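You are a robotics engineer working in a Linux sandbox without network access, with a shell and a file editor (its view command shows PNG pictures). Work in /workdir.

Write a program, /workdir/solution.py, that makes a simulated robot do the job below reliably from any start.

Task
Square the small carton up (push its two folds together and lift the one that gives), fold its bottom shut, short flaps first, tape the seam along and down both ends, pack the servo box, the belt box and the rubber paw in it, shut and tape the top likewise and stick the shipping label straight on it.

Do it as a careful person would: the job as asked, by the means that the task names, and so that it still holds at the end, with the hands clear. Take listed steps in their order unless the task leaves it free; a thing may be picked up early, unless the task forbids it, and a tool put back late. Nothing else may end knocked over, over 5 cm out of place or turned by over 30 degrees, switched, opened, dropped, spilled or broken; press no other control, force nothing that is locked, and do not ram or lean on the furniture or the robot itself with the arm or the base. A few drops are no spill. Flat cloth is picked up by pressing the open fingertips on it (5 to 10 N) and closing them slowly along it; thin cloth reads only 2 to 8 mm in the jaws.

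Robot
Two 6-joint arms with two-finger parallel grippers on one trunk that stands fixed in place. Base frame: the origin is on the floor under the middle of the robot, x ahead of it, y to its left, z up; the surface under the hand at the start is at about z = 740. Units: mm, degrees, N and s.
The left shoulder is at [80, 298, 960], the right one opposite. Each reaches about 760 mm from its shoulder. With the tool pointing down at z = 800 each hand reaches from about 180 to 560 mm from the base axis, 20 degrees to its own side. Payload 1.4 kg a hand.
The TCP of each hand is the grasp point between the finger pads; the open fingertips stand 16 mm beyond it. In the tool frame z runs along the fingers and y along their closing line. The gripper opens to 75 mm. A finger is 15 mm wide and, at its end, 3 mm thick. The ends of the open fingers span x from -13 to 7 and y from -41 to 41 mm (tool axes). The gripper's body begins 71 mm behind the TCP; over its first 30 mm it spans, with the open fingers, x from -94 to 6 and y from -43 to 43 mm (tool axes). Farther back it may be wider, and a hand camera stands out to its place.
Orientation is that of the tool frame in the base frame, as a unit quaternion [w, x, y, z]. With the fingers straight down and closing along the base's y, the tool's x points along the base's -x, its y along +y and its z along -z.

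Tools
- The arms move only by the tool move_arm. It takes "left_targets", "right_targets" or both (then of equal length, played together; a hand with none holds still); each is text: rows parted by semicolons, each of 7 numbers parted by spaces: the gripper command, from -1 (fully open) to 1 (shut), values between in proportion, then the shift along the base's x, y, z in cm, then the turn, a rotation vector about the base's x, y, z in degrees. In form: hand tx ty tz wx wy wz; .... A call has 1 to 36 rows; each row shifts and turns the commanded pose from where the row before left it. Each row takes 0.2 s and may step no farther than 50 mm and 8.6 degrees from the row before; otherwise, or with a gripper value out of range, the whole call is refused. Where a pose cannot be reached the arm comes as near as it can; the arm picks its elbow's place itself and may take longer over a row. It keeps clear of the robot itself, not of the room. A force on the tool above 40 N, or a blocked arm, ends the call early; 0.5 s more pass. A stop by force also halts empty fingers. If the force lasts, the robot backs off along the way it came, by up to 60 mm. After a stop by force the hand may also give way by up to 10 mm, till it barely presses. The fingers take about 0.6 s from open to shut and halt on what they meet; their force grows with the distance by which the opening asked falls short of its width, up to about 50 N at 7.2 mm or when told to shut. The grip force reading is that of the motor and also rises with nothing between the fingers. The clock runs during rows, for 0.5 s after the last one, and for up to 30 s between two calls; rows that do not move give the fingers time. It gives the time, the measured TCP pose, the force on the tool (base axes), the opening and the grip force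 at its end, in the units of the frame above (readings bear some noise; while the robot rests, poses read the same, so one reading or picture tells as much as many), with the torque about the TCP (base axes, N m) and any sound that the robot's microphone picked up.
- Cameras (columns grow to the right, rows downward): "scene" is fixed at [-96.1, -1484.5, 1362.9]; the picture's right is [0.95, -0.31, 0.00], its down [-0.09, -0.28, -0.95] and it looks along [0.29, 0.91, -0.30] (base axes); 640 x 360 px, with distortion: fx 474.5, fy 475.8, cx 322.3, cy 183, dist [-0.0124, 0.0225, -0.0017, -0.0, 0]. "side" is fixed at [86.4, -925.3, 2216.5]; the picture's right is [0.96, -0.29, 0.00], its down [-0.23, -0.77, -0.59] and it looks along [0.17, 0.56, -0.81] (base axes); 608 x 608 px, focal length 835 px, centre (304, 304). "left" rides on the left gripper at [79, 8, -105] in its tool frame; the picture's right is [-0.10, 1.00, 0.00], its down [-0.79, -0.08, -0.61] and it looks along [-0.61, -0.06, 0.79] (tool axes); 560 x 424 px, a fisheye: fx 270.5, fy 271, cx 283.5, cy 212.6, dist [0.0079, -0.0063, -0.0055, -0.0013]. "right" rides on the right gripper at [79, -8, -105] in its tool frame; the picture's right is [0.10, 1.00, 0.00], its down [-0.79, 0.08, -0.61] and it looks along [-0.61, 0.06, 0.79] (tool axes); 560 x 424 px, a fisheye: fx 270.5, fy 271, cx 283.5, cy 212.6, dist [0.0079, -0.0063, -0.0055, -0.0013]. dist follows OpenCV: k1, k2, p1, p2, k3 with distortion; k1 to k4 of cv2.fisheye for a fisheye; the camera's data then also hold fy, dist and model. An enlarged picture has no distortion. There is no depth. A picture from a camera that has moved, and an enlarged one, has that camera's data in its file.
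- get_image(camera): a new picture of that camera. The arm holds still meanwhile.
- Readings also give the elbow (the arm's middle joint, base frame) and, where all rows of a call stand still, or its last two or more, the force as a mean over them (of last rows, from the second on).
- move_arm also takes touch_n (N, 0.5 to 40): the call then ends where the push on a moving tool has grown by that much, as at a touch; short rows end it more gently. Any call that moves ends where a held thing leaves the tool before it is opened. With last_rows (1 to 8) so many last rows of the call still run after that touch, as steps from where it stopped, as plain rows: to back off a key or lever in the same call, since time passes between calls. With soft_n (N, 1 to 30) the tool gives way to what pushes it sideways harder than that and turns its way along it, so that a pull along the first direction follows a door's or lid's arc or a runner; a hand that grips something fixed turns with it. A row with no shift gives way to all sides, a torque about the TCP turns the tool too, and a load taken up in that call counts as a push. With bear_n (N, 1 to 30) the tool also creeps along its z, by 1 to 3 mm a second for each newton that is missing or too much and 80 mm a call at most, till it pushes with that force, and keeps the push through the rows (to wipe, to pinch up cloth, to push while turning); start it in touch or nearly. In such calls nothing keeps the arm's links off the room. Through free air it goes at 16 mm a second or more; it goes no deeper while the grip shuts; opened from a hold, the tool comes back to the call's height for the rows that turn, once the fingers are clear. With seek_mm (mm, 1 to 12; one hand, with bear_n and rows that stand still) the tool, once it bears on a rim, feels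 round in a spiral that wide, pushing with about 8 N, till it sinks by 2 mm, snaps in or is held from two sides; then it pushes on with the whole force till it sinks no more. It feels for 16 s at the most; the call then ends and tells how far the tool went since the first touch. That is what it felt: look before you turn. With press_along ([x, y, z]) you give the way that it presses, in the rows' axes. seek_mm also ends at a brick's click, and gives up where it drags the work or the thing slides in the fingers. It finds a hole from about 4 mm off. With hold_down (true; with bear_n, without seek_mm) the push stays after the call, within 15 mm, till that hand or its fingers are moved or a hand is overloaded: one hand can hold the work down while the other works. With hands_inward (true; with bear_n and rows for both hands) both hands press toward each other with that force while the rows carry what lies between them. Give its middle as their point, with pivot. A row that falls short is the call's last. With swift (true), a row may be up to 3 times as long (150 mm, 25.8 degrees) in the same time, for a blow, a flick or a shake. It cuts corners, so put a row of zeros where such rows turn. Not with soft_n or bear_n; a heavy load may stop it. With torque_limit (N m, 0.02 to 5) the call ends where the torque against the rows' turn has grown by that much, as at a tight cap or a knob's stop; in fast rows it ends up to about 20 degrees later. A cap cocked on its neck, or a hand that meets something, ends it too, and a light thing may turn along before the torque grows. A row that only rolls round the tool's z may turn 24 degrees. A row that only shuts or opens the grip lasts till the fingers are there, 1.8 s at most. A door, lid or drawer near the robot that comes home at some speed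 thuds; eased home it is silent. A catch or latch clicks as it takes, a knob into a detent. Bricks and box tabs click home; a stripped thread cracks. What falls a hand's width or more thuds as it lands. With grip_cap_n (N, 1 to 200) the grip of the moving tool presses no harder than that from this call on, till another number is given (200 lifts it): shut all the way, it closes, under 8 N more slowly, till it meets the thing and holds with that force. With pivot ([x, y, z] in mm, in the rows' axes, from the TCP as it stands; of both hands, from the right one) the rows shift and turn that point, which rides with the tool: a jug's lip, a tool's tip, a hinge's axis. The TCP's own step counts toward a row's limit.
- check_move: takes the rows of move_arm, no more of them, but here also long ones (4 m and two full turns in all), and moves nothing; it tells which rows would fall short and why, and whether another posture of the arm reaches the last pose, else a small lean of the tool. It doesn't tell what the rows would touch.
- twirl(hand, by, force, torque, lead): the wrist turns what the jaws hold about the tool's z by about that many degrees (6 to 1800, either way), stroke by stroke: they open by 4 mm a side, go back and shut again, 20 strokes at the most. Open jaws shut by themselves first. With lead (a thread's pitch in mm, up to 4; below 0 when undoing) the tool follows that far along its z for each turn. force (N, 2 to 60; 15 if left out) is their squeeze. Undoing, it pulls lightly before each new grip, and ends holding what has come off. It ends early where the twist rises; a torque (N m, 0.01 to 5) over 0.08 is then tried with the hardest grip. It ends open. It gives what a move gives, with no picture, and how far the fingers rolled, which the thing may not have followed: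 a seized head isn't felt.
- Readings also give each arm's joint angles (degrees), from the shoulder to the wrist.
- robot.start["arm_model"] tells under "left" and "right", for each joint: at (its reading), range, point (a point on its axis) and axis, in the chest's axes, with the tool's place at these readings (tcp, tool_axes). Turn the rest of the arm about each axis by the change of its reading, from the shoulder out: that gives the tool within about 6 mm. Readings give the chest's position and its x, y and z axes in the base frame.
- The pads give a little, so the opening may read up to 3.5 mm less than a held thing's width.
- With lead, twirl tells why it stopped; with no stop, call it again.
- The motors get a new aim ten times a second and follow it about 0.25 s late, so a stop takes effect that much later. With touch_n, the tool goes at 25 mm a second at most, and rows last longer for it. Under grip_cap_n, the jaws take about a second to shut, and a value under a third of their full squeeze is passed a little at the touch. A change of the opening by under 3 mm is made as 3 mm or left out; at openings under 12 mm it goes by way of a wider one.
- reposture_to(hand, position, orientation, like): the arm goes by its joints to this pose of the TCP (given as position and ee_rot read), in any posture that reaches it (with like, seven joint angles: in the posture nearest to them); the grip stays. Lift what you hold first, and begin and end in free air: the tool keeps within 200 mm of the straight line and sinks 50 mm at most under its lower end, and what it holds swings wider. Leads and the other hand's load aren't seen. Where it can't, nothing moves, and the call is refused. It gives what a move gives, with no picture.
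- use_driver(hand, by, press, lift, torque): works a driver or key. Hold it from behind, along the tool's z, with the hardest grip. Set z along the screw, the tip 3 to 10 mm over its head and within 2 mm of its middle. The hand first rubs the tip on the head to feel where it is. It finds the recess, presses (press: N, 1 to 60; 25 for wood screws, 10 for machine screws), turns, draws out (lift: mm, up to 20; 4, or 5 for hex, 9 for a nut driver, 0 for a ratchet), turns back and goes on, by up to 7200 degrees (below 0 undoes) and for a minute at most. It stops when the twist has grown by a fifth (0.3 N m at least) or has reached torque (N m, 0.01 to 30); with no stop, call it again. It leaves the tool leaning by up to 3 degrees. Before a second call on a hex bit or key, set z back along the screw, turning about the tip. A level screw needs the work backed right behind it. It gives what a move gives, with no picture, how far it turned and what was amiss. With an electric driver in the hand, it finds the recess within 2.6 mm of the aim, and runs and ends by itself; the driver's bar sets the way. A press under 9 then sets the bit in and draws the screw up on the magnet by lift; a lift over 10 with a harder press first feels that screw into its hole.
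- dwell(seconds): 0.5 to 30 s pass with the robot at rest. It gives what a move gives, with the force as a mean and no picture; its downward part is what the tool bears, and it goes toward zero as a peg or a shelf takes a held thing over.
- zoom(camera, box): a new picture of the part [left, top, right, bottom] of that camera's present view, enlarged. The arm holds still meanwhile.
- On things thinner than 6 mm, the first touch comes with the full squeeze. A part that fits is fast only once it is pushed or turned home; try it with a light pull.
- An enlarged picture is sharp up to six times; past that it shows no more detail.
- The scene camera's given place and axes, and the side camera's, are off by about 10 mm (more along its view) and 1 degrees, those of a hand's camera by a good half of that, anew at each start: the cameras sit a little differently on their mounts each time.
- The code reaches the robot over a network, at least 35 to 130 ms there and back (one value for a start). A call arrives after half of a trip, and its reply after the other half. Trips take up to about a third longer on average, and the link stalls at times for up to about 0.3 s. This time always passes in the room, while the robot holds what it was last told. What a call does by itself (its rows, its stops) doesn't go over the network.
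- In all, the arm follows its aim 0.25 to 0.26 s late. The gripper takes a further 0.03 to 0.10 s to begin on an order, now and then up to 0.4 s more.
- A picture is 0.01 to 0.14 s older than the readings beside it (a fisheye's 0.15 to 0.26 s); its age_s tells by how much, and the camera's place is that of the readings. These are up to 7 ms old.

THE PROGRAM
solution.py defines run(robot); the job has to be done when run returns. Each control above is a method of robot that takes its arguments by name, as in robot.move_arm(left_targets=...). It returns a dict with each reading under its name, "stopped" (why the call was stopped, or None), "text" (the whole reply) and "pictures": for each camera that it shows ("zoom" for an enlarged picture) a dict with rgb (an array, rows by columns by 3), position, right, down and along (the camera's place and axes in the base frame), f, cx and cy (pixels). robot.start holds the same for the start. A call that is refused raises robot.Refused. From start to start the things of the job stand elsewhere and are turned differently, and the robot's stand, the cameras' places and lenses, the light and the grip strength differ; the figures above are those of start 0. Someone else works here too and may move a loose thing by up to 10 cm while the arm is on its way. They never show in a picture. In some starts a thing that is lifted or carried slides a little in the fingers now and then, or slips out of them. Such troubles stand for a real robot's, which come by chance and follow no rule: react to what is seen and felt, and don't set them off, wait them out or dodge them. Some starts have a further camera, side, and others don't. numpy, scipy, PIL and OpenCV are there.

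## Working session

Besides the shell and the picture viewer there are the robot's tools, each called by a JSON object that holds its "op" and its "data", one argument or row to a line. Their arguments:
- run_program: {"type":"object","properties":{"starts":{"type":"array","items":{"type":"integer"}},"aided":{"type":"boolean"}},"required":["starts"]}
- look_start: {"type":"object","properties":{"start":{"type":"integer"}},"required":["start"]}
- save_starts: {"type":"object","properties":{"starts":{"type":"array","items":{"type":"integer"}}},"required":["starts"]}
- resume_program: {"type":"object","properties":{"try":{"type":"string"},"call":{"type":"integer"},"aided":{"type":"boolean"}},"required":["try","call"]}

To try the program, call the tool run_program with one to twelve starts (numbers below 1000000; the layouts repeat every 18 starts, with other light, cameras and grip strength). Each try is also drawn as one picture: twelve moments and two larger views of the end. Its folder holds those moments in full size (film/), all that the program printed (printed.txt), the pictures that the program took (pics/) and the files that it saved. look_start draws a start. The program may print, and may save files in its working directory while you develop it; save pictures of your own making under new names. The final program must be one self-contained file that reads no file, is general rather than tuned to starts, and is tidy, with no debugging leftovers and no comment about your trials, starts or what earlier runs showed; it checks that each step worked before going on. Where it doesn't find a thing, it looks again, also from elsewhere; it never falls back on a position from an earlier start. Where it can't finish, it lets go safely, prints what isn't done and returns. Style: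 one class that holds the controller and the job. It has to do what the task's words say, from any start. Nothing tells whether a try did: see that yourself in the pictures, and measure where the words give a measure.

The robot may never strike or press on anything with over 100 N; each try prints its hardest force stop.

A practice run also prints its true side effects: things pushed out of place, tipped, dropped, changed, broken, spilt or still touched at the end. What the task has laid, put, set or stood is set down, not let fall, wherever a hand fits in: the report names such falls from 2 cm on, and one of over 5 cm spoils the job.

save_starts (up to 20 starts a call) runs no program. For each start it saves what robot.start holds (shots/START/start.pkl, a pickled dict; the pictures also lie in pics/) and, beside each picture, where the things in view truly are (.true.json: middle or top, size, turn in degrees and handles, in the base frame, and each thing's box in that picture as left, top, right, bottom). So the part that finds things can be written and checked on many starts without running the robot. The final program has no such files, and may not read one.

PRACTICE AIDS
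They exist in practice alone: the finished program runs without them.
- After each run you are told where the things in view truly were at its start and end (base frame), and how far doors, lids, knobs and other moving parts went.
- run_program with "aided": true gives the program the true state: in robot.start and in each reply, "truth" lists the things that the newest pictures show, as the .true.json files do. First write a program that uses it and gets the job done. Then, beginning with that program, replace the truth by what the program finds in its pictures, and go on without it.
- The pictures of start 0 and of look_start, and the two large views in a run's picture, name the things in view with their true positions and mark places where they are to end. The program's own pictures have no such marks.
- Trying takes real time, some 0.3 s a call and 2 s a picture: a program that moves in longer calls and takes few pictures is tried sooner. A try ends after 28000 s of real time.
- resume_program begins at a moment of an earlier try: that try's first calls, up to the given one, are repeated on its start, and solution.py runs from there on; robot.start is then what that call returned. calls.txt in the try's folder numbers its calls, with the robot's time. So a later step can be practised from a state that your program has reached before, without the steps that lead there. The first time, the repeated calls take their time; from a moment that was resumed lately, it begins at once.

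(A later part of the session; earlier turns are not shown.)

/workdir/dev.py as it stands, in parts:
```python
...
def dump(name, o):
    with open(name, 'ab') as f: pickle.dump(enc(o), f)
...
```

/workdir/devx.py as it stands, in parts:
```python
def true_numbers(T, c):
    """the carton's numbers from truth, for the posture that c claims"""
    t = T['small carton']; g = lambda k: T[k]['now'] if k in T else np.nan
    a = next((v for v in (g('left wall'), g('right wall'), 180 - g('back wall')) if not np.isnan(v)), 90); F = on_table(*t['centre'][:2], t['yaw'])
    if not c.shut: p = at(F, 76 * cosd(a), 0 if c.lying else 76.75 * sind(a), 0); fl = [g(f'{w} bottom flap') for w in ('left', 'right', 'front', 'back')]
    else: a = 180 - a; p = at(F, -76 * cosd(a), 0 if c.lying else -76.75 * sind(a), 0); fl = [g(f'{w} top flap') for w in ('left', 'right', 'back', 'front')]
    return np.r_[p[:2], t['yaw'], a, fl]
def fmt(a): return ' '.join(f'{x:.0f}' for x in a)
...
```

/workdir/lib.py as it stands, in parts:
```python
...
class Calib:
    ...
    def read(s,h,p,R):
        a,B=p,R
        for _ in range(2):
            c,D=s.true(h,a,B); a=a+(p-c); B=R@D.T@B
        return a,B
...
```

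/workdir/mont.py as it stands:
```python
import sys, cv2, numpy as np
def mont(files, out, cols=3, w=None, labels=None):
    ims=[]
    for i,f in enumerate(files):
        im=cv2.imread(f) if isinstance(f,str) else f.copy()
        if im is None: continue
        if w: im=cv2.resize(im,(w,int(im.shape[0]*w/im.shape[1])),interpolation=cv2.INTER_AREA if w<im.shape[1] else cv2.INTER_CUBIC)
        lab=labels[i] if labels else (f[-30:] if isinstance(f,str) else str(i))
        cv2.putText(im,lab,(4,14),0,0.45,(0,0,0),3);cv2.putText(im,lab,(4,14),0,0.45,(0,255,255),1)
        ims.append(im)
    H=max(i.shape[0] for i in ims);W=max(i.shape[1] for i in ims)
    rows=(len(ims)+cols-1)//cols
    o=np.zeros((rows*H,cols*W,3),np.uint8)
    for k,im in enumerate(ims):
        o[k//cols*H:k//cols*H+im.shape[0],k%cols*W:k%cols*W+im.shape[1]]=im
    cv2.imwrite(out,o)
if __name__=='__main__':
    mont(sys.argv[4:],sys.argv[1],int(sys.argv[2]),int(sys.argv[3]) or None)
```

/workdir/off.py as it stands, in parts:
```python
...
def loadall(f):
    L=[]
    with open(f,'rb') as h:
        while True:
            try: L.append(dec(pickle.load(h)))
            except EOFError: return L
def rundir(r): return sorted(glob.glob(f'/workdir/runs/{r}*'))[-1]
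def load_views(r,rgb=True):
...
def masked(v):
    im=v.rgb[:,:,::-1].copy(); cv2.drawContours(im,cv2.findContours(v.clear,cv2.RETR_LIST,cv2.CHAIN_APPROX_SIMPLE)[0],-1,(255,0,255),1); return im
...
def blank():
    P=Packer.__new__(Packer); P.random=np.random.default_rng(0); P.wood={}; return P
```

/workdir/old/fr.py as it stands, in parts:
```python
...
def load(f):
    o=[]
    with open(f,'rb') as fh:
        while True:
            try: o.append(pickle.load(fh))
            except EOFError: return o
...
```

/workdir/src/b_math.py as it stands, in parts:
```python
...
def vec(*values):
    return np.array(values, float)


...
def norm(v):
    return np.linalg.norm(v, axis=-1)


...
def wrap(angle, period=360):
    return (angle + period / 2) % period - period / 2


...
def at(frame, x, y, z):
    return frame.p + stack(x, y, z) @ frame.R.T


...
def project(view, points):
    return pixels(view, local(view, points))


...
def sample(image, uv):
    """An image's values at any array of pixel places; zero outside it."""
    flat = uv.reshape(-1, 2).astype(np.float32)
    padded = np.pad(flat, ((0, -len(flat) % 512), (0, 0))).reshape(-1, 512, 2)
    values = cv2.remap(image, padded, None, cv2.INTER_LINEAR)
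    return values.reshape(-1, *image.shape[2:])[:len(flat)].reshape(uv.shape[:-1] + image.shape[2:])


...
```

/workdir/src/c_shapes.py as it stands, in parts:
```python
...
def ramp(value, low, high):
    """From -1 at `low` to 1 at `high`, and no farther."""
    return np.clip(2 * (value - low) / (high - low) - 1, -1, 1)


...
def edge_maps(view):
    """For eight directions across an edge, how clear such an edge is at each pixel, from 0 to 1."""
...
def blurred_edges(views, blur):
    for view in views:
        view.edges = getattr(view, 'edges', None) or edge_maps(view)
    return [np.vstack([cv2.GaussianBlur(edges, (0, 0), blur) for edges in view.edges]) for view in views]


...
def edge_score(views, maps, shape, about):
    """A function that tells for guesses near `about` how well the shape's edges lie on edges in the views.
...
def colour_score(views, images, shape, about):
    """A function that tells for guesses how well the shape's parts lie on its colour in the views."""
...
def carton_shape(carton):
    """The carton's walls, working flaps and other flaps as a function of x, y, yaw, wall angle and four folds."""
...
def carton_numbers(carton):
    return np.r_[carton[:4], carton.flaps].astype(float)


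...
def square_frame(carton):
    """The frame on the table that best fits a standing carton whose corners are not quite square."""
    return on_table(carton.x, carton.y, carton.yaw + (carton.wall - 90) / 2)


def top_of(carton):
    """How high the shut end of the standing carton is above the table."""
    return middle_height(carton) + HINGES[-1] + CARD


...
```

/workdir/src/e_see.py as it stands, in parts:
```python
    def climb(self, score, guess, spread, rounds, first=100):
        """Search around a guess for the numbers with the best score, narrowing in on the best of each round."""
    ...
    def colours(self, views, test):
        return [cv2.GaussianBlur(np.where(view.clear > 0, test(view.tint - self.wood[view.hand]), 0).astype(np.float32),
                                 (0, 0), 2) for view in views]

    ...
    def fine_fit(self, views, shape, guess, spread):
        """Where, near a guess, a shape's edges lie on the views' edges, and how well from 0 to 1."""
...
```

```bash
cd /workdir
cat > t4.py <<'EOF'
"""t4.py RUN.. : build reference fits (seeded from truth) -> /tmp/ref_RUN.pk"""
exec(open('off.py').read())
def cases(r):
    V={v.n:v for v in load_views(r)}
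    for f in loadall(rundir(r)+'/fits.pk'):
        if all(n in V for n in f['views']) and 'small carton' in f['truth']: yield f,[V[n] for n in f['views']]
def offset(r):
    """own frame = rigid motion of the truth frame, from the fits that agree"""
    A=[];B=[]
    for f in loadall(rundir(r)+'/fits.pk'):
        if f['score']>0.24 and 'small carton' in f['truth']: A.append(carton_numbers(f['after'])[:3]-true_numbers(f['truth'],f['after'])[:3])
    A=np.array(A); A[:,2]=wrap(A[:,2]); return np.median(A,0)
if __name__=='__main__':
  P=blank()
  for r in sys.argv[1:]:
    off=offset(r); out={}
    for f,views in cases(r):
        c=f['before']; tr=true_numbers(f['truth'],c); g=carton_numbers(c); tr=np.where(np.isnan(tr),g,tr); tr[:3]+=off; tr[2]=g[2]+wrap(tr[2]-g[2]); shape=carton_shape(c)
        found,score=max((P.fine_fit(views,shape,tr,[5,5,2]+[0 if c.wall<5 else 2]*5) for _ in range(2)),key=lambda x:x[1])
        out[f['views'][-1]]=(found,score)
        print(r,f['views'],f['tag'][:14],f"was {f['score']:.2f} ref {score:.2f} d {fmt(found-tr)} | got {fmt(carton_numbers(f['after'])-found)}")
    pickle.dump(out,open(f'/tmp/ref_{r}.pk','wb'))
EOF
(python3 t4.py 059 060 061 062 > /tmp/a.txt 2>&1 &  python3 t4.py 063 064 065 > /tmp/b.txt 2>&1; wait; cat /tmp/a.txt /tmp/b.txt | cut -c1-140)
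```

```text
059 [73, 75] lay the flat c was 0.25 ref 0.25 d 2 -1 0 0 -0 0 0 0 | got -0 0 0 0 -0 0 0 -0
059 [84, 86] lay the flat c was 0.24 ref 0.24 d -1 -1 0 0 -0 0 -0 -0 | got 0 0 0 0 -0 0 -0 -0
059 [94, 96] lay the flat c was 0.27 ref 0.27 d 0 1 -0 0 -0 0 -0 -0 | got -0 -0 -0 0 -0 0 -0 -0
059 [112] square the car was 0.33 ref 0.33 d 4 -4 0 -1 -2 0 -1 0 | got -1 -0 -0 0 -0 -1 -0 0
059 [118, 120] square the car was 0.28 ref 0.29 d -2 1 0 -0 1 3 -1 -1 | got -0 0 -0 0 1 -0 -0 -0
059 [130, 132] stand it on it was 0.11 ref 0.27 d -2 1 -0 0 2 2 0 -2 | got -21 54 -20 8 -2 0 -2 1
059 [130, 132, 134, 136] stand it on it was 0.25 ref 0.25 d -0 2 -0 -0 1 0 -0 1 | got 0 -0 -0 0 0 1 -2 1
059 [148, 150] stand it on it was 0.24 ref 0.23 d -2 -1 0 -1 1 2 1 1 | got 1 -2 -1 1 1 0 -1 1
060 [164, 166] turn the carto was 0.23 ref 0.23 d -3 -1 -1 1 1 2 0 -0 | got -0 -0 0 0 0 0 0 5
060 [178, 180] turn the carto was 0.23 ref 0.23 d -5 -1 -1 0 2 3 1 1 | got 0 -0 -0 -0 0 1 1 0
060 [215, 217] fold the short was 0.28 ref 0.28 d -1 0 -0 0 -1 1 0 -1 | got -0 -0 0 -0 -0 -0 0 -1
060 [234, 236] fold the long  was 0.08 ref 0.26 d 1 -4 -1 0 -1 0 1 -1 | got 44 61 -17 3 -0 0 7 43
060 [234, 236, 238, 240] fold the long  was 0.24 ref 0.26 d -0 -2 -1 -0 -1 -1 1 -1 | got -0 -0 -0 0 0 -0 1 40
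060 [254, 256] tape the botto was 0.26 ref 0.28 d 1 0 0 -1 -1 0 -1 -1 | got 0 -0 -0 -0 -0 1 1 40
060 [267] tape the botto was 0.18 ref 0.25 d -9 0 0 -1 -0 0 -1 2 | got 1 -3 4 -1 -40 -8 59 87
060 [296, 298] tape the botto was 0.10 ref 0.28 d -1 -2 -1 -2 -2 -1 0 -0 | got 60 -48 5 -1 -5 -7 58 89
060 [296, 298, 300, 302] tape the botto was 0.18 ref 0.25 d -1 -4 -0 -1 -3 -1 1 -1 | got -0 2 -0 -1 -3 -3 54 91
060 [314] tape the botto was 0.19 ref 0.22 d -1 -1 -1 0 0 3 -4 4 | got -2 2 -1 1 -9 -8 61 78
060 [345, 347] tape the botto was 0.15 ref 0.13 d 10 0 -1 2 -1 -2 -1 0 | got 4 8 3 -10 -8 -3 65 101
061 [232, 234] fold the short was 0.28 ref 0.29 d -2 3 0 0 -0 1 0 -0 | got -0 -0 -0 0 -1 -0 0 -0
061 [262, 264] fold the long  was 0.11 ref 0.27 d 1 -1 -1 0 -2 -0 1 -1 | got 66 66 -13 1 1 2 11 42
061 [262, 264, 266, 268] fold the long  was 0.25 ref 0.28 d 0 -1 -1 0 -2 -0 2 -1 | got -0 -0 -0 0 -0 -1 0 44
061 [290, 292] fold the long  was 0.23 ref 0.26 d 1 -1 0 -1 -1 0 0 -1 | got 0 -0 0 -1 1 -0 1 42
061 [310, 312] tape the botto was 0.25 ref 0.29 d 1 0 1 -0 -1 -1 1 -1 | got -0 -0 -0 -0 -1 1 0 49
061 [323, 325] tape the botto was 0.24 ref 0.27 d 1 -0 0 -0 -2 0 0 -2 | got 0 -0 0 -1 -0 -1 -2 53
061 [338] tape the botto was 0.13 ref 0.24 d -8 -1 0 -2 -0 0 -1 5 | got -29 -30 -0 22 -10 -15 72 71
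061 [367, 369] tape the botto was 0.10 ref 0.09 d 2 17 -5 -3 -1 -0 -1 4 | got -8 -194 -18 24 -9 -14 73 72
061 [367, 369, 371, 373] tape the botto was 0.07 ref 0.06 d 5 -7 -4 -1 0 -3 1 0 | got -58 -202 -24 21 -10 -11 70 75
061 [367, 369, 371, 373, 375, 377] tape the botto was 0.07 ref 0.07 d 11 -7 1 -6 5 0 -0 -2 | got 27 -161 -41 27 -15 -15 71 78
Traceback (most recent call last):
  File "/workdir/t4.py", line 16, in <module>
    off=offset(r); out={}
  File "/workdir/t4.py", line 10, in offset
    for f in loadall(rundir(r)+'/fits.pk'):
             ~~~~~~~^^^^^^^^^^^^^^^^^^^^^^
  File "<string>", line 8, in loadall
FileNotFoundError: [Errno 2] No such file or directory: '/workdir/runs/062_start2/fits.pk'
063 [278, 280] fold the long  was 0.24 ref 0.28 d 5 1 1 -0 -1 1 2 1 | got -10 -10 -7 8 -0 -0 23 -5
063 [323, 325] fold the long  was 0.22 ref 0.29 d 3 1 1 -0 -0 1 -0 1 | got -7 -8 -6 6 -0 1 43 -3
063 [368, 370] fold the long  was 0.25 ref 0.30 d 2 2 1 -1 -0 1 2 1 | got -2 -2 -1 2 0 2 31 -1
063 [382] tape the botto was 0.12 ref 0.21 d 3 4 2 -1 2 1 -0 2 | got 38 38 -3 0 -10 -9 89 64
063 [412, 414] tape the botto was 0.08 ref 0.12 d -4 3 -2 3 -2 1 -4 -1 | got 138 14 16 -3 -6 -9 93 84
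063 [412, 414, 416, 418] tape the botto was 0.12 ref 0.10 d 1 -8 -0 2 -3 -1 -1 -0 | got 141 -33 53 -5 -6 -7 91 78
064 [209, 211] fold the short was 0.26 ref 0.26 d 1 -0 -0 0 1 1 1 -0 | got -0 -0 0 -0 0 0 0 -0
064 [235, 237] fold the short was 0.29 ref 0.29 d 0 -0 -0 0 2 1 0 -0 | got 0 0 0 0 1 -0 0 0
064 [258, 260] fold the short was 0.29 ref 0.29 d -0 -1 0 0 0 1 0 -0 | got -0 -0 -0 -0 -0 1 0 -1
064 [266, 268] fold the long  was 0.29 ref 0.29 d 0 -0 0 0 -0 1 -0 -0 | got -0 0 -0 -0 -0 1 0 -0
064 [288, 290] fold the long  was 0.31 ref 0.31 d -0 0 -0 -0 -1 1 1 -0 | got 0 0 -0 0 -1 1 -0 0
064 [313, 315] fold the long  was 0.31 ref 0.31 d 1 0 0 -0 -1 1 1 1 | got -0 0 0 0 -1 1 0 0
064 [327] tape the botto was 0.23 ref 0.23 d -4 3 -1 1 1 -0 2 2 | got -0 0 -0 0 -9 -11 -0 -4
064 [380, 382] tape the botto was 0.07 ref 0.24 d -5 2 -0 1 -0 0 1 2 | got -119 -124 -55 0 -8 -11 1 -3
064 [380, 382, 384, 386] tape the botto was 0.12 ref 0.22 d -7 2 -1 2 -0 0 1 1 | got 36 23 -60 6 -48 -10 -1 4
064 [398] tape the botto was 0.13 ref 0.25 d -6 4 0 -2 0 -0 -1 0 | got 23 7 -57 -6 -4 -6 3 -1
064 [411, 413] tape the botto was 0.13 ref 0.25 d -6 3 -1 -1 0 0 0 0 | got 19 16 -53 -1 -4 -5 5 2
064 [428, 430] tape the botto was 0.11 ref 0.27 d -4 5 -1 0 -0 -0 0 1 | got -11 80 -48 -2 -3 -5 5 2
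064 [428, 430, 432, 434] tape the botto was 0.28 ref 0.26 d -4 5 -0 0 -0 0 -0 0 | got -0 -0 0 -0 -4 -2 -11 5
065 [330, 332] tape the botto was 0.20 ref 0.21 d -5 -0 -1 2 0 -0 0 3 | got -62 -75 41 -0 0 5 16 -3
065 [344] tape the botto was 0.11 ref 0.26 d -8 -0 0 0 -0 1 0 3 | got -59 -75 39 1 -8 -10 50 40
065 [344, 346] tape the botto was 0.25 ref 0.25 d -5 0 -0 1 1 0 2 2 | got 0 0 -0 0 -12 -9 0 0
065 [373, 375] tape the botto was 0.30 ref 0.29 d -3 4 -0 -1 -0 2 2 1 | got 0 -0 0 -0 -0 2 1 0
065 [389, 391] tape the botto was 0.23 ref 0.23 d 2 -20 7 2 0 1 1 -1 | got 0 -0 0 0 -2 3 0 -0
065 [403, 405] tape the botto was 0.27 ref 0.27 d 2 0 -0 -1 -1 1 1 1 | got 0 -0 0 -0 0 2 0 0
065 [419, 421] tape the botto was 0.24 ref 0.25 d 1 -4 1 -4 -0 -2 2 0 | got -0 -0 0 -0 -7 4 0 -0
065 [432] tape the botto was 0.21 ref 0.21 d -2 -1 -1 0 0 0 1 2 | got -0 -0 -0 0 -6 -7 3 0
065 [491, 493] tape the botto was 0.25 ref 0.24 d -0 -0 -0 -0 -0 0 -1 1 | got 0 0 0 0 -7 -8 -2 -18
065 [508, 510] tip the carton was 0.26 ref 0.25 d 2 1 -0 0 -0 0 0 1 | got -0 -0 0 0 -7 -9 -1 -14
065 [529, 531] tip the carton was 0.29 ref 0.28 d -2 2 -1 -0 1 -0 -1 3 | got -0 -0 0 -0 0 0 -6 0
065 [544, 546] stand it on it was 0.25 ref 0.25 d -3 -1 0 -1 -0 2 1 1 | got -0 -0 -0 0 -0 1 -0 0
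065 [559, 561] turn the carto was 0.25 ref 0.25 d -1 1 0 0 1 1 1 0 | got 0 -0 0 -0 0 0 0 2
065 [589, 591] fold the short was 0.28 ref 0.28 d 1 -0 0 0 0 1 0 -0 | got -0 -0 -0 0 0 0 0 -0
065 [596, 598] fold the short was 0.28 ref 0.28 d 0 0 0 0 1 2 0 0 | got -0 0 -0 0 0 0 -0 0
065 [615, 617] fold the short was 0.30 ref 0.30 d 0 -0 0 0 1 1 0 0 | got 0 -0 0 0 0 0 -0 0
065 [622, 624] fold the short was 0.29 ref 0.30 d -0 0 0 0 1 1 -0 0 | got 0 -0 0 -0 -0 0 0 0
065 [646, 648] fold the short was 0.29 ref 0.29 d -0 1 -0 0 -0 1 0 -0 | got 0 -0 0 -0 1 0 0 0
065 [666, 668] fold the long  was 0.32 ref 0.32 d 1 -1 -0 -0 -1 1 1 -0 | got 0 -0 -0 0 0 1 -0 -0
065 [684, 686] fold the long  was 0.35 ref 0.35 d 1 -1 -0 -0 -0 1 1 -0 | got 0 0 0 -0 -0 1 -0 -0
065 [697] tape the top was 0.25 ref 0.25 d -3 4 -1 1 0 -0 -0 0 | got -0 0 -0 0 -8 -8 -1 -0
065 [756, 758] tape the top was 0.30 ref 0.26 d -1 -0 0 -0 -0 -0 1 -1 | got 1 0 0 -0 -8 -9 -38 4
```

```bash
cd /workdir && (python3 t4.py 059 060 061 >/dev/null 2>&1 &) ; cat > t5.py <<'EOF'
"""t5.py RUN.. : colour seeds + edge refinement from far-off guesses"""
exec(open('t4.py').read().split("if __name__")[0])
P=blank(); rng=np.random.default_rng(1)
def seeds_of(score,guess,spread,n=4000,k=5):
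    tries=guess+spread*rng.normal(size=(n,len(guess))); out=[]
    for t in tries[np.argsort(-score(tries))[:200]]:
        if all(norm((t-s)[:3]/(20,20,10))>1.3 for s in out): out.append(t)
    return out[:k]
for r in sys.argv[1:]:
    ref=pickle.load(open(f'/tmp/ref_{r}.pk','rb'))
    for f,views in cases(r):
        found,sc=ref[f['views'][-1]]
        if sc<0.2 or len(views)>2: continue
        P.wood=f['wood']; c=f['before']; shape=carton_shape(c); g=found.copy(); g[:3]+=rng.normal(size=3)*(45,45,18); t=time.time()
        spread=vec(70,70,28,0,0,0,0,0)
        cs=colour_score(views,P.colours(views,looks_card),shape,g); S=seeds_of(cs,g,spread)
        res=[]
        for s in S:
            s=P.climb(cs,s,spread/6,4); res.append((*P.fine_fit(views,shape,s,[12,12,5,0,0,0,0,0]),s))
        res.sort(key=lambda x:-x[1]); ok=[norm((x[0]-found)[:3])<5 for x in res]
        pv=lambda x:' '.join(f"{(lambda s,n:f'{s(x[None])[0]:.2f}/{n}')(*edge_score([v],blurred_edges([v],1),shape,x))}" for v in views)
        wrong=[x for x,o in zip(res,ok) if not o]
        print(r,f['views'],f"ref {sc:.2f} [{pv(found)}] col {cs(found[None])[0]:.2f} ok {''.join('+' if o else '-' for o in ok)} seed0 {fmt((res[0][2]-found)[:3])}",f"wrong {wrong[0][1]:.2f} [{pv(wrong[0][0])}] col {cs(wrong[0][0][None])[0]:.2f} {fmt((wrong[0][0]-found)[:3])}" if wrong else '',f'{time.time()-t:.0f}s')
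EOF
sleep 45; (python3 t5.py 059 060 064 > /tmp/a.txt 2>&1 &  python3 t5.py 065 > /tmp/b.txt 2>&1; wait; cat /tmp/a.txt /tmp/b.txt | cut -c1-170)
```

```text
059 [73, 75] ref 0.25 [0.30/329 0.18/273] col 0.83 ok +++++ seed0 2 1 -0  1s
059 [84, 86] ref 0.24 [0.30/320 0.18/307] col 0.87 ok +++++ seed0 -0 4 -0  1s
059 [94, 96] ref 0.27 [0.31/333 0.22/331] col 0.90 ok +++++ seed0 -1 1 -0  1s
059 [112] ref 0.33 [0.32/205] col 0.54 ok ----- seed0 74 5 -104 wrong 0.19 [0.18/284] col 0.70 122 -3 -106 1s
059 [118, 120] ref 0.29 [0.31/278 0.27/367] col 0.66 ok ++++- seed0 2 3 1 wrong 0.16 [0.14/306 0.14/365] col 0.48 -15 14 90 2s
059 [130, 132] ref 0.27 [0.30/284 0.25/265] col 0.62 ok +++-- seed0 2 1 -0 wrong 0.12 [0.12/380 0.11/300] col 0.66 57 -46 -90 1s
059 [148, 150] ref 0.23 [0.27/382 0.21/525] col -0.11 ok ----- seed0 27 -127 21 wrong 0.16 [0.18/298 0.14/354] col 0.01 51 -141 1 2s
060 [164, 166] ref 0.23 [0.30/489 0.15/400] col -0.13 ok ----- seed0 40 -214 -4 wrong 0.22 [0.21/216 0.11/44] col 0.00 0 -271 -14 1s
060 [178, 180] ref 0.23 [0.30/505 0.15/408] col -0.10 ok ----- seed0 38 -170 -20 wrong 0.16 [0.22/280 0.04/131] col 0.09 -4 -210 -18 1s
060 [215, 217] ref 0.28 [0.36/443 0.17/329] col 0.21 ok ----- seed0 19 -64 9 wrong 0.12 [0.15/458 0.07/306] col 0.16 49 -50 -1 1s
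060 [234, 236] ref 0.26 [0.32/387 0.17/270] col 0.41 ok ++--- seed0 20 -13 -7 wrong 0.14 [0.16/422 0.07/183] col 0.33 76 -100 -51 1s
060 [254, 256] ref 0.28 [0.38/336 0.16/270] col 0.10 ok ----- seed0 61 -28 16 wrong 0.12 [0.18/284 0.06/295] col 0.16 59 -37 -0 1s
060 [267] ref 0.25 [0.24/208] col 0.17 ok ----- seed0 146 44 -82 wrong 0.09 [0.08/363] col 0.26 145 33 -89 1s
060 [296, 298] ref 0.28 [0.35/301 0.21/225] col 0.12 ok ++++- seed0 31 -18 9 wrong 0.10 [0.08/388 0.14/337] col 0.03 32 -66 37 1s
060 [314] ref 0.22 [0.22/229] col 0.25 ok ----- seed0 41 70 -1 wrong 0.12 [0.12/220] col 0.14 14 86 -1 1s
064 [209, 211] ref 0.26 [0.35/491 0.16/429] col 0.02 ok ++--- seed0 39 -64 -3 wrong 0.13 [0.14/411 0.05/259] col 0.16 68 -70 -13 2s
064 [235, 237] ref 0.29 [0.37/474 0.18/363] col 0.09 ok +---- seed0 42 -63 -7 wrong 0.12 [0.16/427 0.06/287] col 0.17 48 -71 -5 2s
064 [258, 260] ref 0.29 [0.38/449 0.18/347] col 0.20 ok ++++- seed0 35 -46 -7 wrong 0.10 [0.14/345 0.06/395] col 0.20 -9 -51 -91 2s
064 [266, 268] ref 0.29 [0.37/448 0.18/359] col 0.21 ok ----- seed0 41 -100 -16 wrong 0.13 [0.17/533 0.05/221] col 0.19 95 -136 -10 2s
064 [288, 290] ref 0.31 [0.38/354 0.22/268] col 0.23 ok +---- seed0 37 -49 -7 wrong 0.17 [0.18/353 0.15/253] col 0.29 22 -27 -0 1s
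064 [313, 315] ref 0.31 [0.37/304 0.25/245] col 0.15 ok +---- seed0 59 -37 15 wrong 0.10 [0.08/388 0.12/230] col 0.25 44 -43 -24 1s
064 [327] ref 0.23 [0.23/191] col 0.33 ok +---- seed0 15 15 3 wrong 0.13 [0.12/230] col 0.30 -41 -7 36 1s
064 [380, 382] ref 0.24 [0.27/197 0.23/330] col 0.30 ok ++--- seed0 15 6 11 wrong 0.14 [0.10/149 0.12/311] col 0.27 33 -13 21 1s
064 [398] ref 0.25 [0.25/294] col 0.53 ok ++++- seed0 14 21 10 wrong 0.14 [0.14/249] col 0.63 15 37 24 1s
064 [411, 413] ref 0.25 [0.27/204 0.25/336] col 0.53 ok ++++- seed0 23 -11 18 wrong 0.12 [0.16/141 0.10/248] col 0.48 33 -27 32 1s
064 [428, 430] ref 0.27 [0.32/265 0.21/241] col 0.39 ok ++--- seed0 19 3 -1 wrong 0.12 [0.10/333 0.13/286] col 0.31 28 52 -28 1s
065 [330, 332] ref 0.21 [0.08/263 0.28/338] col 0.14 ok +++-- seed0 -3 2 -23 wrong 0.12 [0.15/198 0.11/348] col 0.14 33 28 -21 1s
065 [344] ref 0.26 [0.26/228] col 0.34 ok ++--- seed0 -8 -3 3 wrong 0.13 [0.12/183] col 0.14 -47 12 24 1s
065 [344, 346] ref 0.25 [0.25/228 0.26/332] col 0.39 ok ++++- seed0 -10 -4 1 wrong 0.12 [0.12/182 0.11/257] col 0.23 -51 12 24 1s
065 [373, 375] ref 0.29 [0.32/317 0.27/256] col 0.13 ok ++++- seed0 24 -21 1 wrong 0.10 [0.09/405 0.11/287] col 0.11 39 1 -14 1s
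065 [389, 391] ref 0.23 [0.35/309 0.08/283] col 0.27 ok ++++- seed0 12 29 -19 wrong 0.16 [0.11/300 0.22/259] col 0.27 -5 19 -8 1s
065 [403, 405] ref 0.27 [0.36/318 0.16/259] col 0.24 ok ++++- seed0 1 -5 5 wrong 0.07 [0.08/364 0.06/387] col 0.19 56 -50 23 1s
065 [419, 421] ref 0.25 [0.28/305 0.19/263] col 0.33 ok +++++ seed0 18 -12 1  1s
065 [432] ref 0.21 [0.21/231] col 0.53 ok ++--- seed0 1 1 3 wrong 0.09 [0.09/205] col 0.32 51 -0 -28 1s
065 [491, 493] ref 0.24 [0.28/259 0.20/207] col 0.52 ok +++-- seed0 4 -6 -4 wrong 0.09 [0.11/281 0.08/177] col 0.49 37 -53 -18 1s
065 [508, 510] ref 0.25 [0.32/283 0.18/264] col 0.60 ok +++++ seed0 20 -6 10  1s
065 [529, 531] ref 0.28 [0.30/244 0.27/258] col 0.63 ok ++++- seed0 32 7 -28 wrong 0.11 [0.11/229 0.10/222] col 0.56 47 -46 -1 1s
065 [544, 546] ref 0.25 [0.33/333 0.18/395] col 0.02 ok ----- seed0 39 -91 13 wrong 0.12 [0.17/308 0.07/323] col 0.08 72 -53 4 1s
065 [559, 561] ref 0.25 [0.31/402 0.19/379] col 0.10 ok ----- seed0 37 -65 -12 wrong 0.12 [0.18/379 0.06/388] col 0.20 63 -53 4 2s
065 [589, 591] ref 0.28 [0.38/391 0.16/352] col 0.21 ok +++++ seed0 20 -48 0  2s
065 [596, 598] ref 0.28 [0.37/390 0.19/345] col 0.19 ok ++--- seed0 28 -50 -16 wrong 0.13 [0.17/361 0.08/336] col 0.28 20 -22 0 2s
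065 [615, 617] ref 0.30 [0.39/374 0.19/316] col 0.28 ok +++-- seed0 30 8 -22 wrong 0.10 [0.10/332 0.09/375] col 0.19 -40 7 79 1s
065 [622, 624] ref 0.30 [0.38/377 0.20/312] col 0.25 ok ++++- seed0 6 -12 -8 wrong 0.08 [0.10/310 0.07/375] col 0.26 68 -11 -53 2s
065 [646, 648] ref 0.29 [0.37/371 0.18/281] col 0.43 ok +++++ seed0 5 -41 9  1s
065 [666, 668] ref 0.32 [0.37/318 0.25/217] col 0.36 ok ++--- seed0 25 -33 -1 wrong 0.17 [0.17/301 0.16/183] col 0.36 46 -49 -1 1s
065 [684, 686] ref 0.35 [0.38/261 0.30/194] col 0.35 ok ++++- seed0 35 -22 -19 wrong 0.12 [0.12/232 0.11/229] col 0.16 -58 37 43 1s
065 [697] ref 0.25 [0.25/140] col 0.47 ok +---- seed0 3 6 -4 wrong 0.12 [0.13/201] col 0.41 24 47 43 1s
065 [756, 758] ref 0.26 [0.29/220 0.23/176] col 0.71 ok ++++- seed0 8 -7 0 wrong 0.10 [0.10/214 0.10/194] col 0.48 1 51 14 1s
```

```bash
cd /workdir && python3 - <<'EOF'
s=open('t5.py').read()
s=s.replace("cs=colour_score(views,P.colours(views,looks_card),shape,g); S=seeds_of(cs,g,spread)","es=edge_score(views,blurred_edges(views,float(os.environ.get('B',6))),shape,g)[0]; cs=lambda T:np.concatenate([es(x) for x in np.array_split(T,1+len(T)//500)]); S=seeds_of(cs,g,spread,5000,6)")
s=s.replace("s=P.climb(cs,s,spread/6,4); ","")
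s=s.replace(" col {cs(found[None])[0]:.2f}","").replace(" col {cs(wrong[0][0][None])[0]:.2f}","")
open('t5.py','w').write(s)
EOF
(python3 t5.py 059 060 064 > /tmp/a.txt 2>&1 &  python3 t5.py 065 > /tmp/b.txt 2>&1; wait; cat /tmp/a.txt /tmp/b.txt | sed 's/seed0.*wrong/wrong/' | cut -c1-130)
```

```text
059 [73, 75] ref 0.25 [0.30/329 0.18/273] ok +----- wrong 0.16 [0.20/333 0.11/285] -61 46 0 2s
059 [84, 86] ref 0.24 [0.30/320 0.18/307] ok +----- wrong 0.20 [0.28/177 0.13/214] -167 -9 -2 2s
059 [94, 96] ref 0.27 [0.31/333 0.22/331] ok +++--- wrong 0.21 [0.25/285 0.16/256] -74 -15 -0 2s
059 [112] ref 0.33 [0.32/205] ok ------ wrong 0.17 [0.17/410] 137 13 -33 2s
059 [118, 120] ref 0.29 [0.31/278 0.27/367] ok ++++-- wrong 0.20 [0.18/272 0.22/247] -74 -17 -0 2s
059 [130, 132] ref 0.27 [0.30/284 0.25/265] ok ------ wrong 0.13 [0.19/219 0.09/283] -125 121 -65 2s
059 [148, 150] ref 0.23 [0.27/382 0.21/525] ok +----- wrong 0.11 [0.09/540 0.15/370] -103 70 64 2s
060 [164, 166] ref 0.23 [0.30/489 0.15/400] ok ++++++ seed0 20 -41 8  2s
060 [178, 180] ref 0.23 [0.30/505 0.15/408] ok ------ wrong 0.14 [0.14/420 0.13/447] -96 63 -49 2s
060 [215, 217] ref 0.28 [0.36/443 0.17/329] ok ++++-- wrong 0.13 [0.15/324 0.11/318] -105 90 21 2s
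060 [234, 236] ref 0.26 [0.32/387 0.17/270] ok +----- wrong 0.11 [0.13/157 0.08/137] -71 238 22 2s
060 [254, 256] ref 0.28 [0.38/336 0.16/270] ok +++++- wrong 0.15 [0.21/324 0.09/264] -23 -9 -13 2s
060 [267] ref 0.25 [0.24/208] ok --+++- wrong 0.26 [0.26/318] -61 -10 -56 1s
060 [296, 298] ref 0.28 [0.35/301 0.21/225] ok ++++++ seed0 -23 21 -5  2s
060 [314] ref 0.22 [0.22/229] ok ------ wrong 0.18 [0.18/167] 19 165 -0 1s
064 [209, 211] ref 0.26 [0.35/491 0.16/429] ok +++++- wrong 0.11 [0.14/411 0.05/259] 68 -71 -13 2s
064 [235, 237] ref 0.29 [0.37/474 0.18/363] ok +++--- wrong 0.11 [0.12/408 0.11/464] -90 5 -37 2s
064 [258, 260] ref 0.29 [0.38/449 0.18/347] ok +++++- wrong 0.12 [0.14/416 0.09/332] -45 55 -0 2s
064 [266, 268] ref 0.29 [0.37/448 0.18/359] ok +----- wrong 0.16 [0.12/320 0.21/349] -102 122 -35 2s
064 [288, 290] ref 0.31 [0.38/354 0.22/268] ok +++--- wrong 0.14 [0.13/322 0.16/283] -42 52 -1 2s
064 [313, 315] ref 0.31 [0.37/304 0.25/245] ok ------ wrong 0.15 [0.08/80 0.17/277] -168 169 -12 2s
064 [327] ref 0.23 [0.23/191] ok ------ wrong 0.18 [0.18/271] -160 -11 -42 1s
064 [380, 382] ref 0.24 [0.27/197 0.23/330] ok ------ wrong 0.14 [0.11/258 0.18/198] -95 161 32 2s
064 [398] ref 0.25 [0.25/294] ok ------ wrong 0.26 [0.26/225] -1 95 -6 1s
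064 [411, 413] ref 0.25 [0.27/204 0.25/336] ok +++++- wrong 0.15 [0.16/169 0.14/261] -2 123 48 2s
064 [428, 430] ref 0.27 [0.32/265 0.21/241] ok ++++-- wrong 0.22 [0.20/224 0.24/186] 7 -53 -0 2s
065 [330, 332] ref 0.21 [0.08/263 0.28/338] ok +++++- wrong 0.14 [0.12/303 0.16/307] 5 -12 12 2s
065 [344] ref 0.26 [0.26/228] ok ++++-- wrong 0.15 [0.16/247] -28 9 14 1s
065 [344, 346] ref 0.25 [0.25/228 0.26/332] ok +++++- wrong 0.11 [0.10/279 0.11/402] 49 -26 -24 2s
065 [373, 375] ref 0.29 [0.32/317 0.27/256] ok ------ wrong 0.18 [0.24/105 0.14/203] -25 267 -53 2s
065 [389, 391] ref 0.23 [0.35/309 0.08/283] ok ++++++ seed0 35 -15 2  2s
065 [403, 405] ref 0.27 [0.36/318 0.16/259] ok ------ wrong 0.14 [0.18/127 0.12/314] -176 89 -94 2s
065 [419, 421] ref 0.25 [0.28/305 0.19/263] ok ------ wrong 0.14 [0.17/290 0.11/244] -64 50 -1 2s
065 [432] ref 0.21 [0.21/231] ok +----- wrong 0.18 [0.18/255] -164 25 -50 1s
065 [491, 493] ref 0.24 [0.28/259 0.20/207] ok ------ wrong 0.23 [0.21/187 0.24/193] -163 -105 -51 2s
065 [508, 510] ref 0.25 [0.32/283 0.18/264] ok ++++-- wrong 0.19 [0.32/189 0.10/294] -171 201 -45 2s
065 [529, 531] ref 0.28 [0.30/244 0.27/258] ok +++--- wrong 0.18 [0.20/133 0.17/254] -158 181 -44 2s
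065 [544, 546] ref 0.25 [0.33/333 0.18/395] ok ++++++ seed0 -16 -17 -4  2s
065 [559, 561] ref 0.25 [0.31/402 0.19/379] ok +++++- wrong 0.13 [0.16/413 0.08/361] -42 39 -2 2s
065 [589, 591] ref 0.28 [0.38/391 0.16/352] ok ++++++ seed0 27 -26 -0  2s
065 [596, 598] ref 0.28 [0.37/390 0.19/345] ok ++++++ seed0 37 -34 -2  2s
065 [615, 617] ref 0.30 [0.39/374 0.19/316] ok +++++- wrong 0.13 [0.16/369 0.09/311] -49 53 -0 2s
065 [622, 624] ref 0.30 [0.38/377 0.20/312] ok ++---- wrong 0.13 [0.16/366 0.08/298] -51 54 1 2s
065 [646, 648] ref 0.29 [0.37/371 0.18/281] ok ++++++ seed0 -4 16 -13  2s
065 [666, 668] ref 0.32 [0.37/318 0.25/217] ok ------ wrong 0.18 [0.22/308 0.12/250] -93 -71 -43 2s
065 [684, 686] ref 0.35 [0.38/261 0.30/194] ok ++++-- wrong 0.13 [0.03/46 0.16/148] -97 219 18 2s
065 [697] ref 0.25 [0.25/140] ok +----- wrong 0.22 [0.22/176] -166 2 -43 1s
065 [756, 758] ref 0.26 [0.29/220 0.23/176] ok +----- wrong 0.16 [0.16/188 0.16/122] -4 285 -80 2s
```

```bash
cd /workdir && cat > t6.py <<'EOF'
exec(open('t4.py').read().split("if __name__")[0])
ims=[]
for r,n in (('060',166),('065',405)):
    for f,views in cases(r):
        if f['views'][-1]==n:
            for v in views:
                d=v.tint-f['wood'][v.hand]
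                g=lambda a,lo,hi:cv2.applyColorMap(np.uint8(np.clip((a-lo)/(hi-lo),0,1)*255),cv2.COLORMAP_JET)
                ims.append(np.hstack([masked(v),g(d[...,1]+d[...,2],-0.5,0.5),g(d[...,1]-d[...,2],-0.3,0.3)]))
im=np.vstack(ims); cv2.imwrite('v/a.png',cv2.resize(im,None,fx=0.75,fy=0.75,interpolation=cv2.INTER_AREA))
EOF
python3 t6.py
```

```text
(no output)
```

View /workdir/v/a.png

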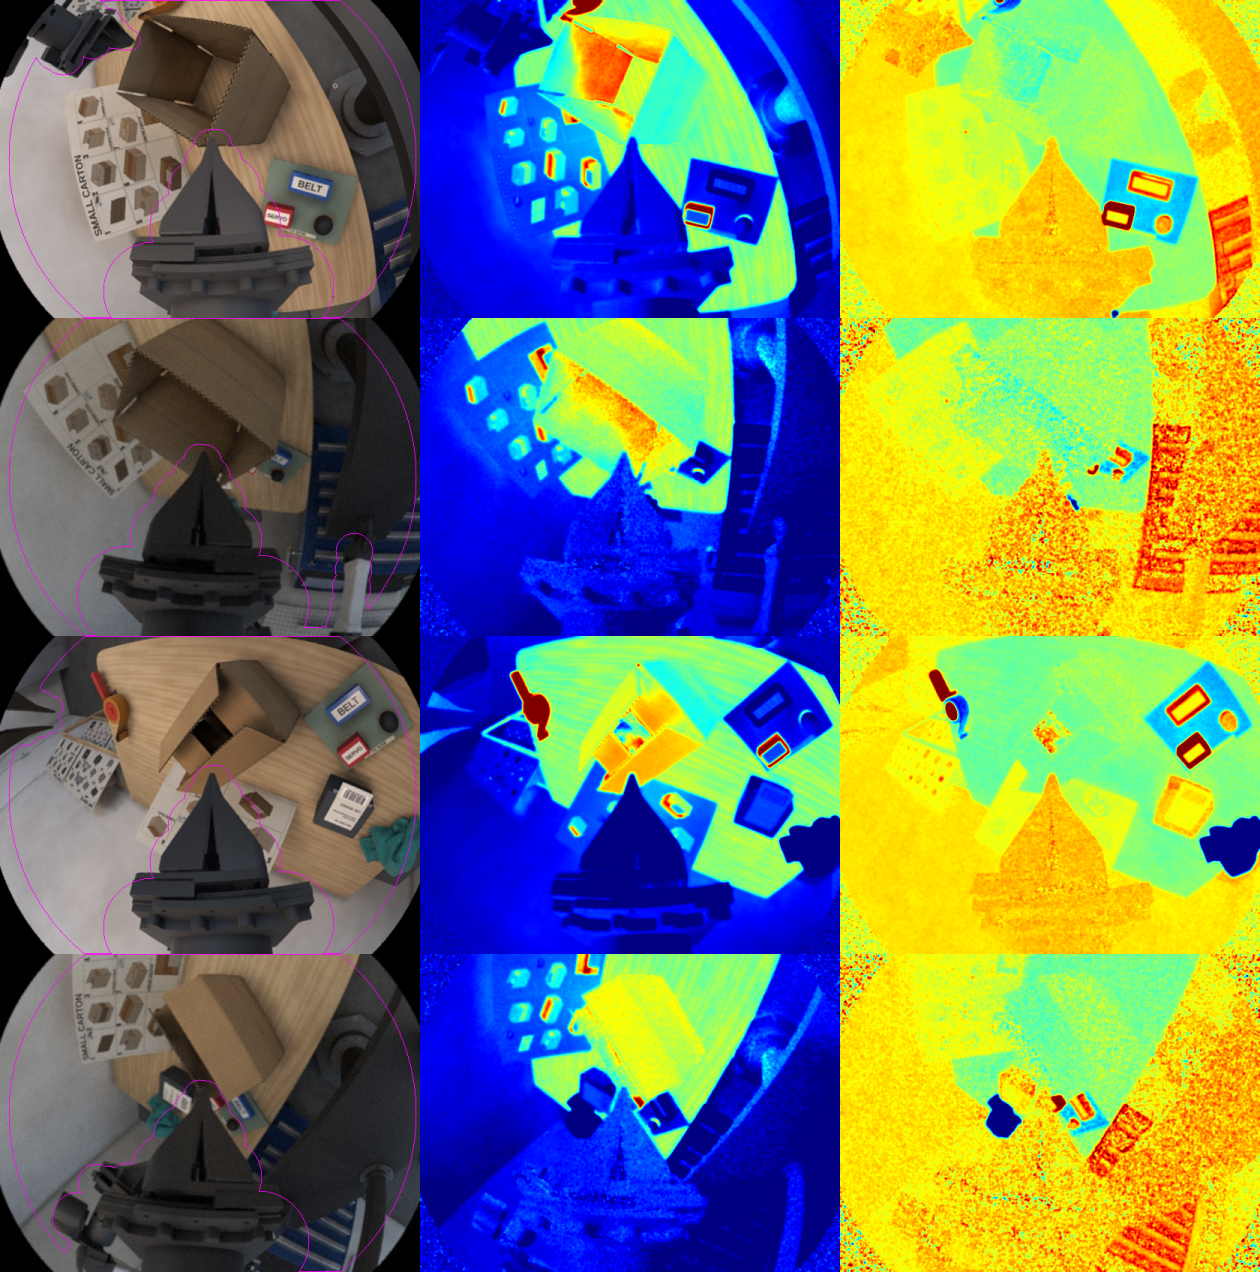

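```bash
cd /workdir && cat > t5.py <<'EOF'
"""t5.py RUN.. : seeds + edge refinement from far-off guesses"""
exec(open('t4.py').read().split("if __name__")[0])
P=blank(); rng=np.random.default_rng(1); E=lambda k,d:float(os.environ.get(k,d))
def looks_brown(t): return np.minimum(ramp(t[...,1]+t[...,2],-0.3,-0.12),ramp(np.abs(t[...,1]-t[...,2]),0.45,0.25))
def blurred_edges(views,blur):
    return [np.vstack([cv2.GaussianBlur(e,(0,0),blur)-E('S',0)*cv2.GaussianBlur(e,(0,0),3*blur+2) for e in v.edges]) for v in views]
def seeds_of(score,guess,spread,n=4000,k=5):
    tries=guess+spread*rng.normal(size=(n,len(guess))); out=[]
    for t in tries[np.argsort(-score(tries))[:200]]:
        if all(norm((t-s)[:3]/(20,20,10))>1.3 for s in out): out.append(t)
    return out[:k]
N=[];R=[];W=[]
for r in sys.argv[1:]:
    ref=pickle.load(open(f'/tmp/ref_{r}.pk','rb'))
    for f,views in cases(r):
        found,sc=ref[f['views'][-1]]
        if sc<0.2 or len(views)!=2 or f['views'][0] in (330,389): continue
        P.wood=f['wood']; c=f['before']; shape=carton_shape(c); g=found.copy(); g[:3]+=rng.normal(size=3)*(45,45,18); t=time.time()
        spread=vec(60,60,24,0,0,0,0,0); B=P.colours(views,looks_brown)
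        for v,b in zip(views,B): near=cv2.dilate((b>0).astype(np.float32),np.ones((7,7))); v.edges=[e*near for e in edge_maps(v)]
        col=colour_score(views,B,shape,g)
        es=edge_score(views,blurred_edges(views,E('B',6)),shape,g)[0]; cs=lambda T:np.concatenate([es(x)*np.maximum(col(x),0)**E('C',1) for x in np.array_split(T,1+len(T)//500)]); S=seeds_of(cs,g,spread,5000,6)
        def fine(s):
            for blur,share in ((4,1),(2,0.4),(1,0.15)):
                sc=edge_score(views,blurred_edges(views,blur),shape,s)[0]; s=P.climb(sc,s,share*vec(12,12,5,0,0,0,0,0),7)
            return s,sc(s[None])[0]
        res=sorted(map(fine,S),key=lambda x:-x[1]); ok=[norm((x[0]-found)[:3])<5 for x in res]
        wrong=[x for x,o in zip(res,ok) if not o]; N.append((ok[0],any(ok))); R.append(edge_score(views,blurred_edges(views,1),shape,found)[0](found[None])[0]); W+=[x[1] for x in wrong[:1]]
N=np.array(N); print({k:os.environ.get(k) for k in 'SBC'},len(N),N.sum(0),'right',np.percentile(R,(0,10,50)).round(2).tolist(),'wrong',np.percentile(W,(50,90,100)).round(2).tolist())
EOF
run(){ S=$1 B=$2 C=$3 python3 t5.py 059 060 064 065; }
(run 0 6 1; run 0.8 5 1) & (run 0.8 7 2; run 0 4 3); wait
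```

```text
{'S': '0', 'B': '6', 'C': '1'} 38 [36 36] right [0.23, 0.24, 0.27] wrong [0.13, 0.19, 0.22]
{'S': '0.8', 'B': '7', 'C': '2'} 38 [36 36] right [0.12, 0.12, 0.15] wrong [0.06, 0.09, 0.12]
{'S': '0', 'B': '4', 'C': '3'} 38 [36 36] right [0.23, 0.24, 0.27] wrong [0.12, 0.19, 0.24]
{'S': '0.8', 'B': '5', 'C': '1'} 38 [36 36] right [0.12, 0.12, 0.15] wrong [0.06, 0.09, 0.15]
```

```bash
cd /workdir && cat > t6.py <<'EOF'
exec(open('t4.py').read().split("if __name__")[0])
ims=[]
for r,n in (('065',493),('065',758)):
    for f,views in cases(r):
        if f['views'][-1]==n:
            c=f['after']._replace(flaps=np.full(4,90.)); F=square_frame(c); top=top_of(c)
            for v in views:
                s,y=np.meshgrid(np.arange(-200,200,0.75),np.arange(-80,80,0.75)); e=113.5
                P=at(F,np.clip(s,-e,e),y,top-np.maximum(np.abs(s)-e,0)); uv=project(v,P)
                d=sample(v.tint,uv)-f['wood'][v.hand]
                g=lambda a,lo,hi:cv2.applyColorMap(np.uint8(np.clip((a-lo)/(hi-lo),0,1)*255),cv2.COLORMAP_JET)
                ims.append(np.hstack([sample(v.rgb[:,:,::-1].copy(),uv),g(d[...,1]+d[...,2],-0.3,0.7)]))
im=np.vstack(ims); cv2.imwrite('v/a.png',im)
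EOF
python3 t6.py
```

```text
(no output)
```

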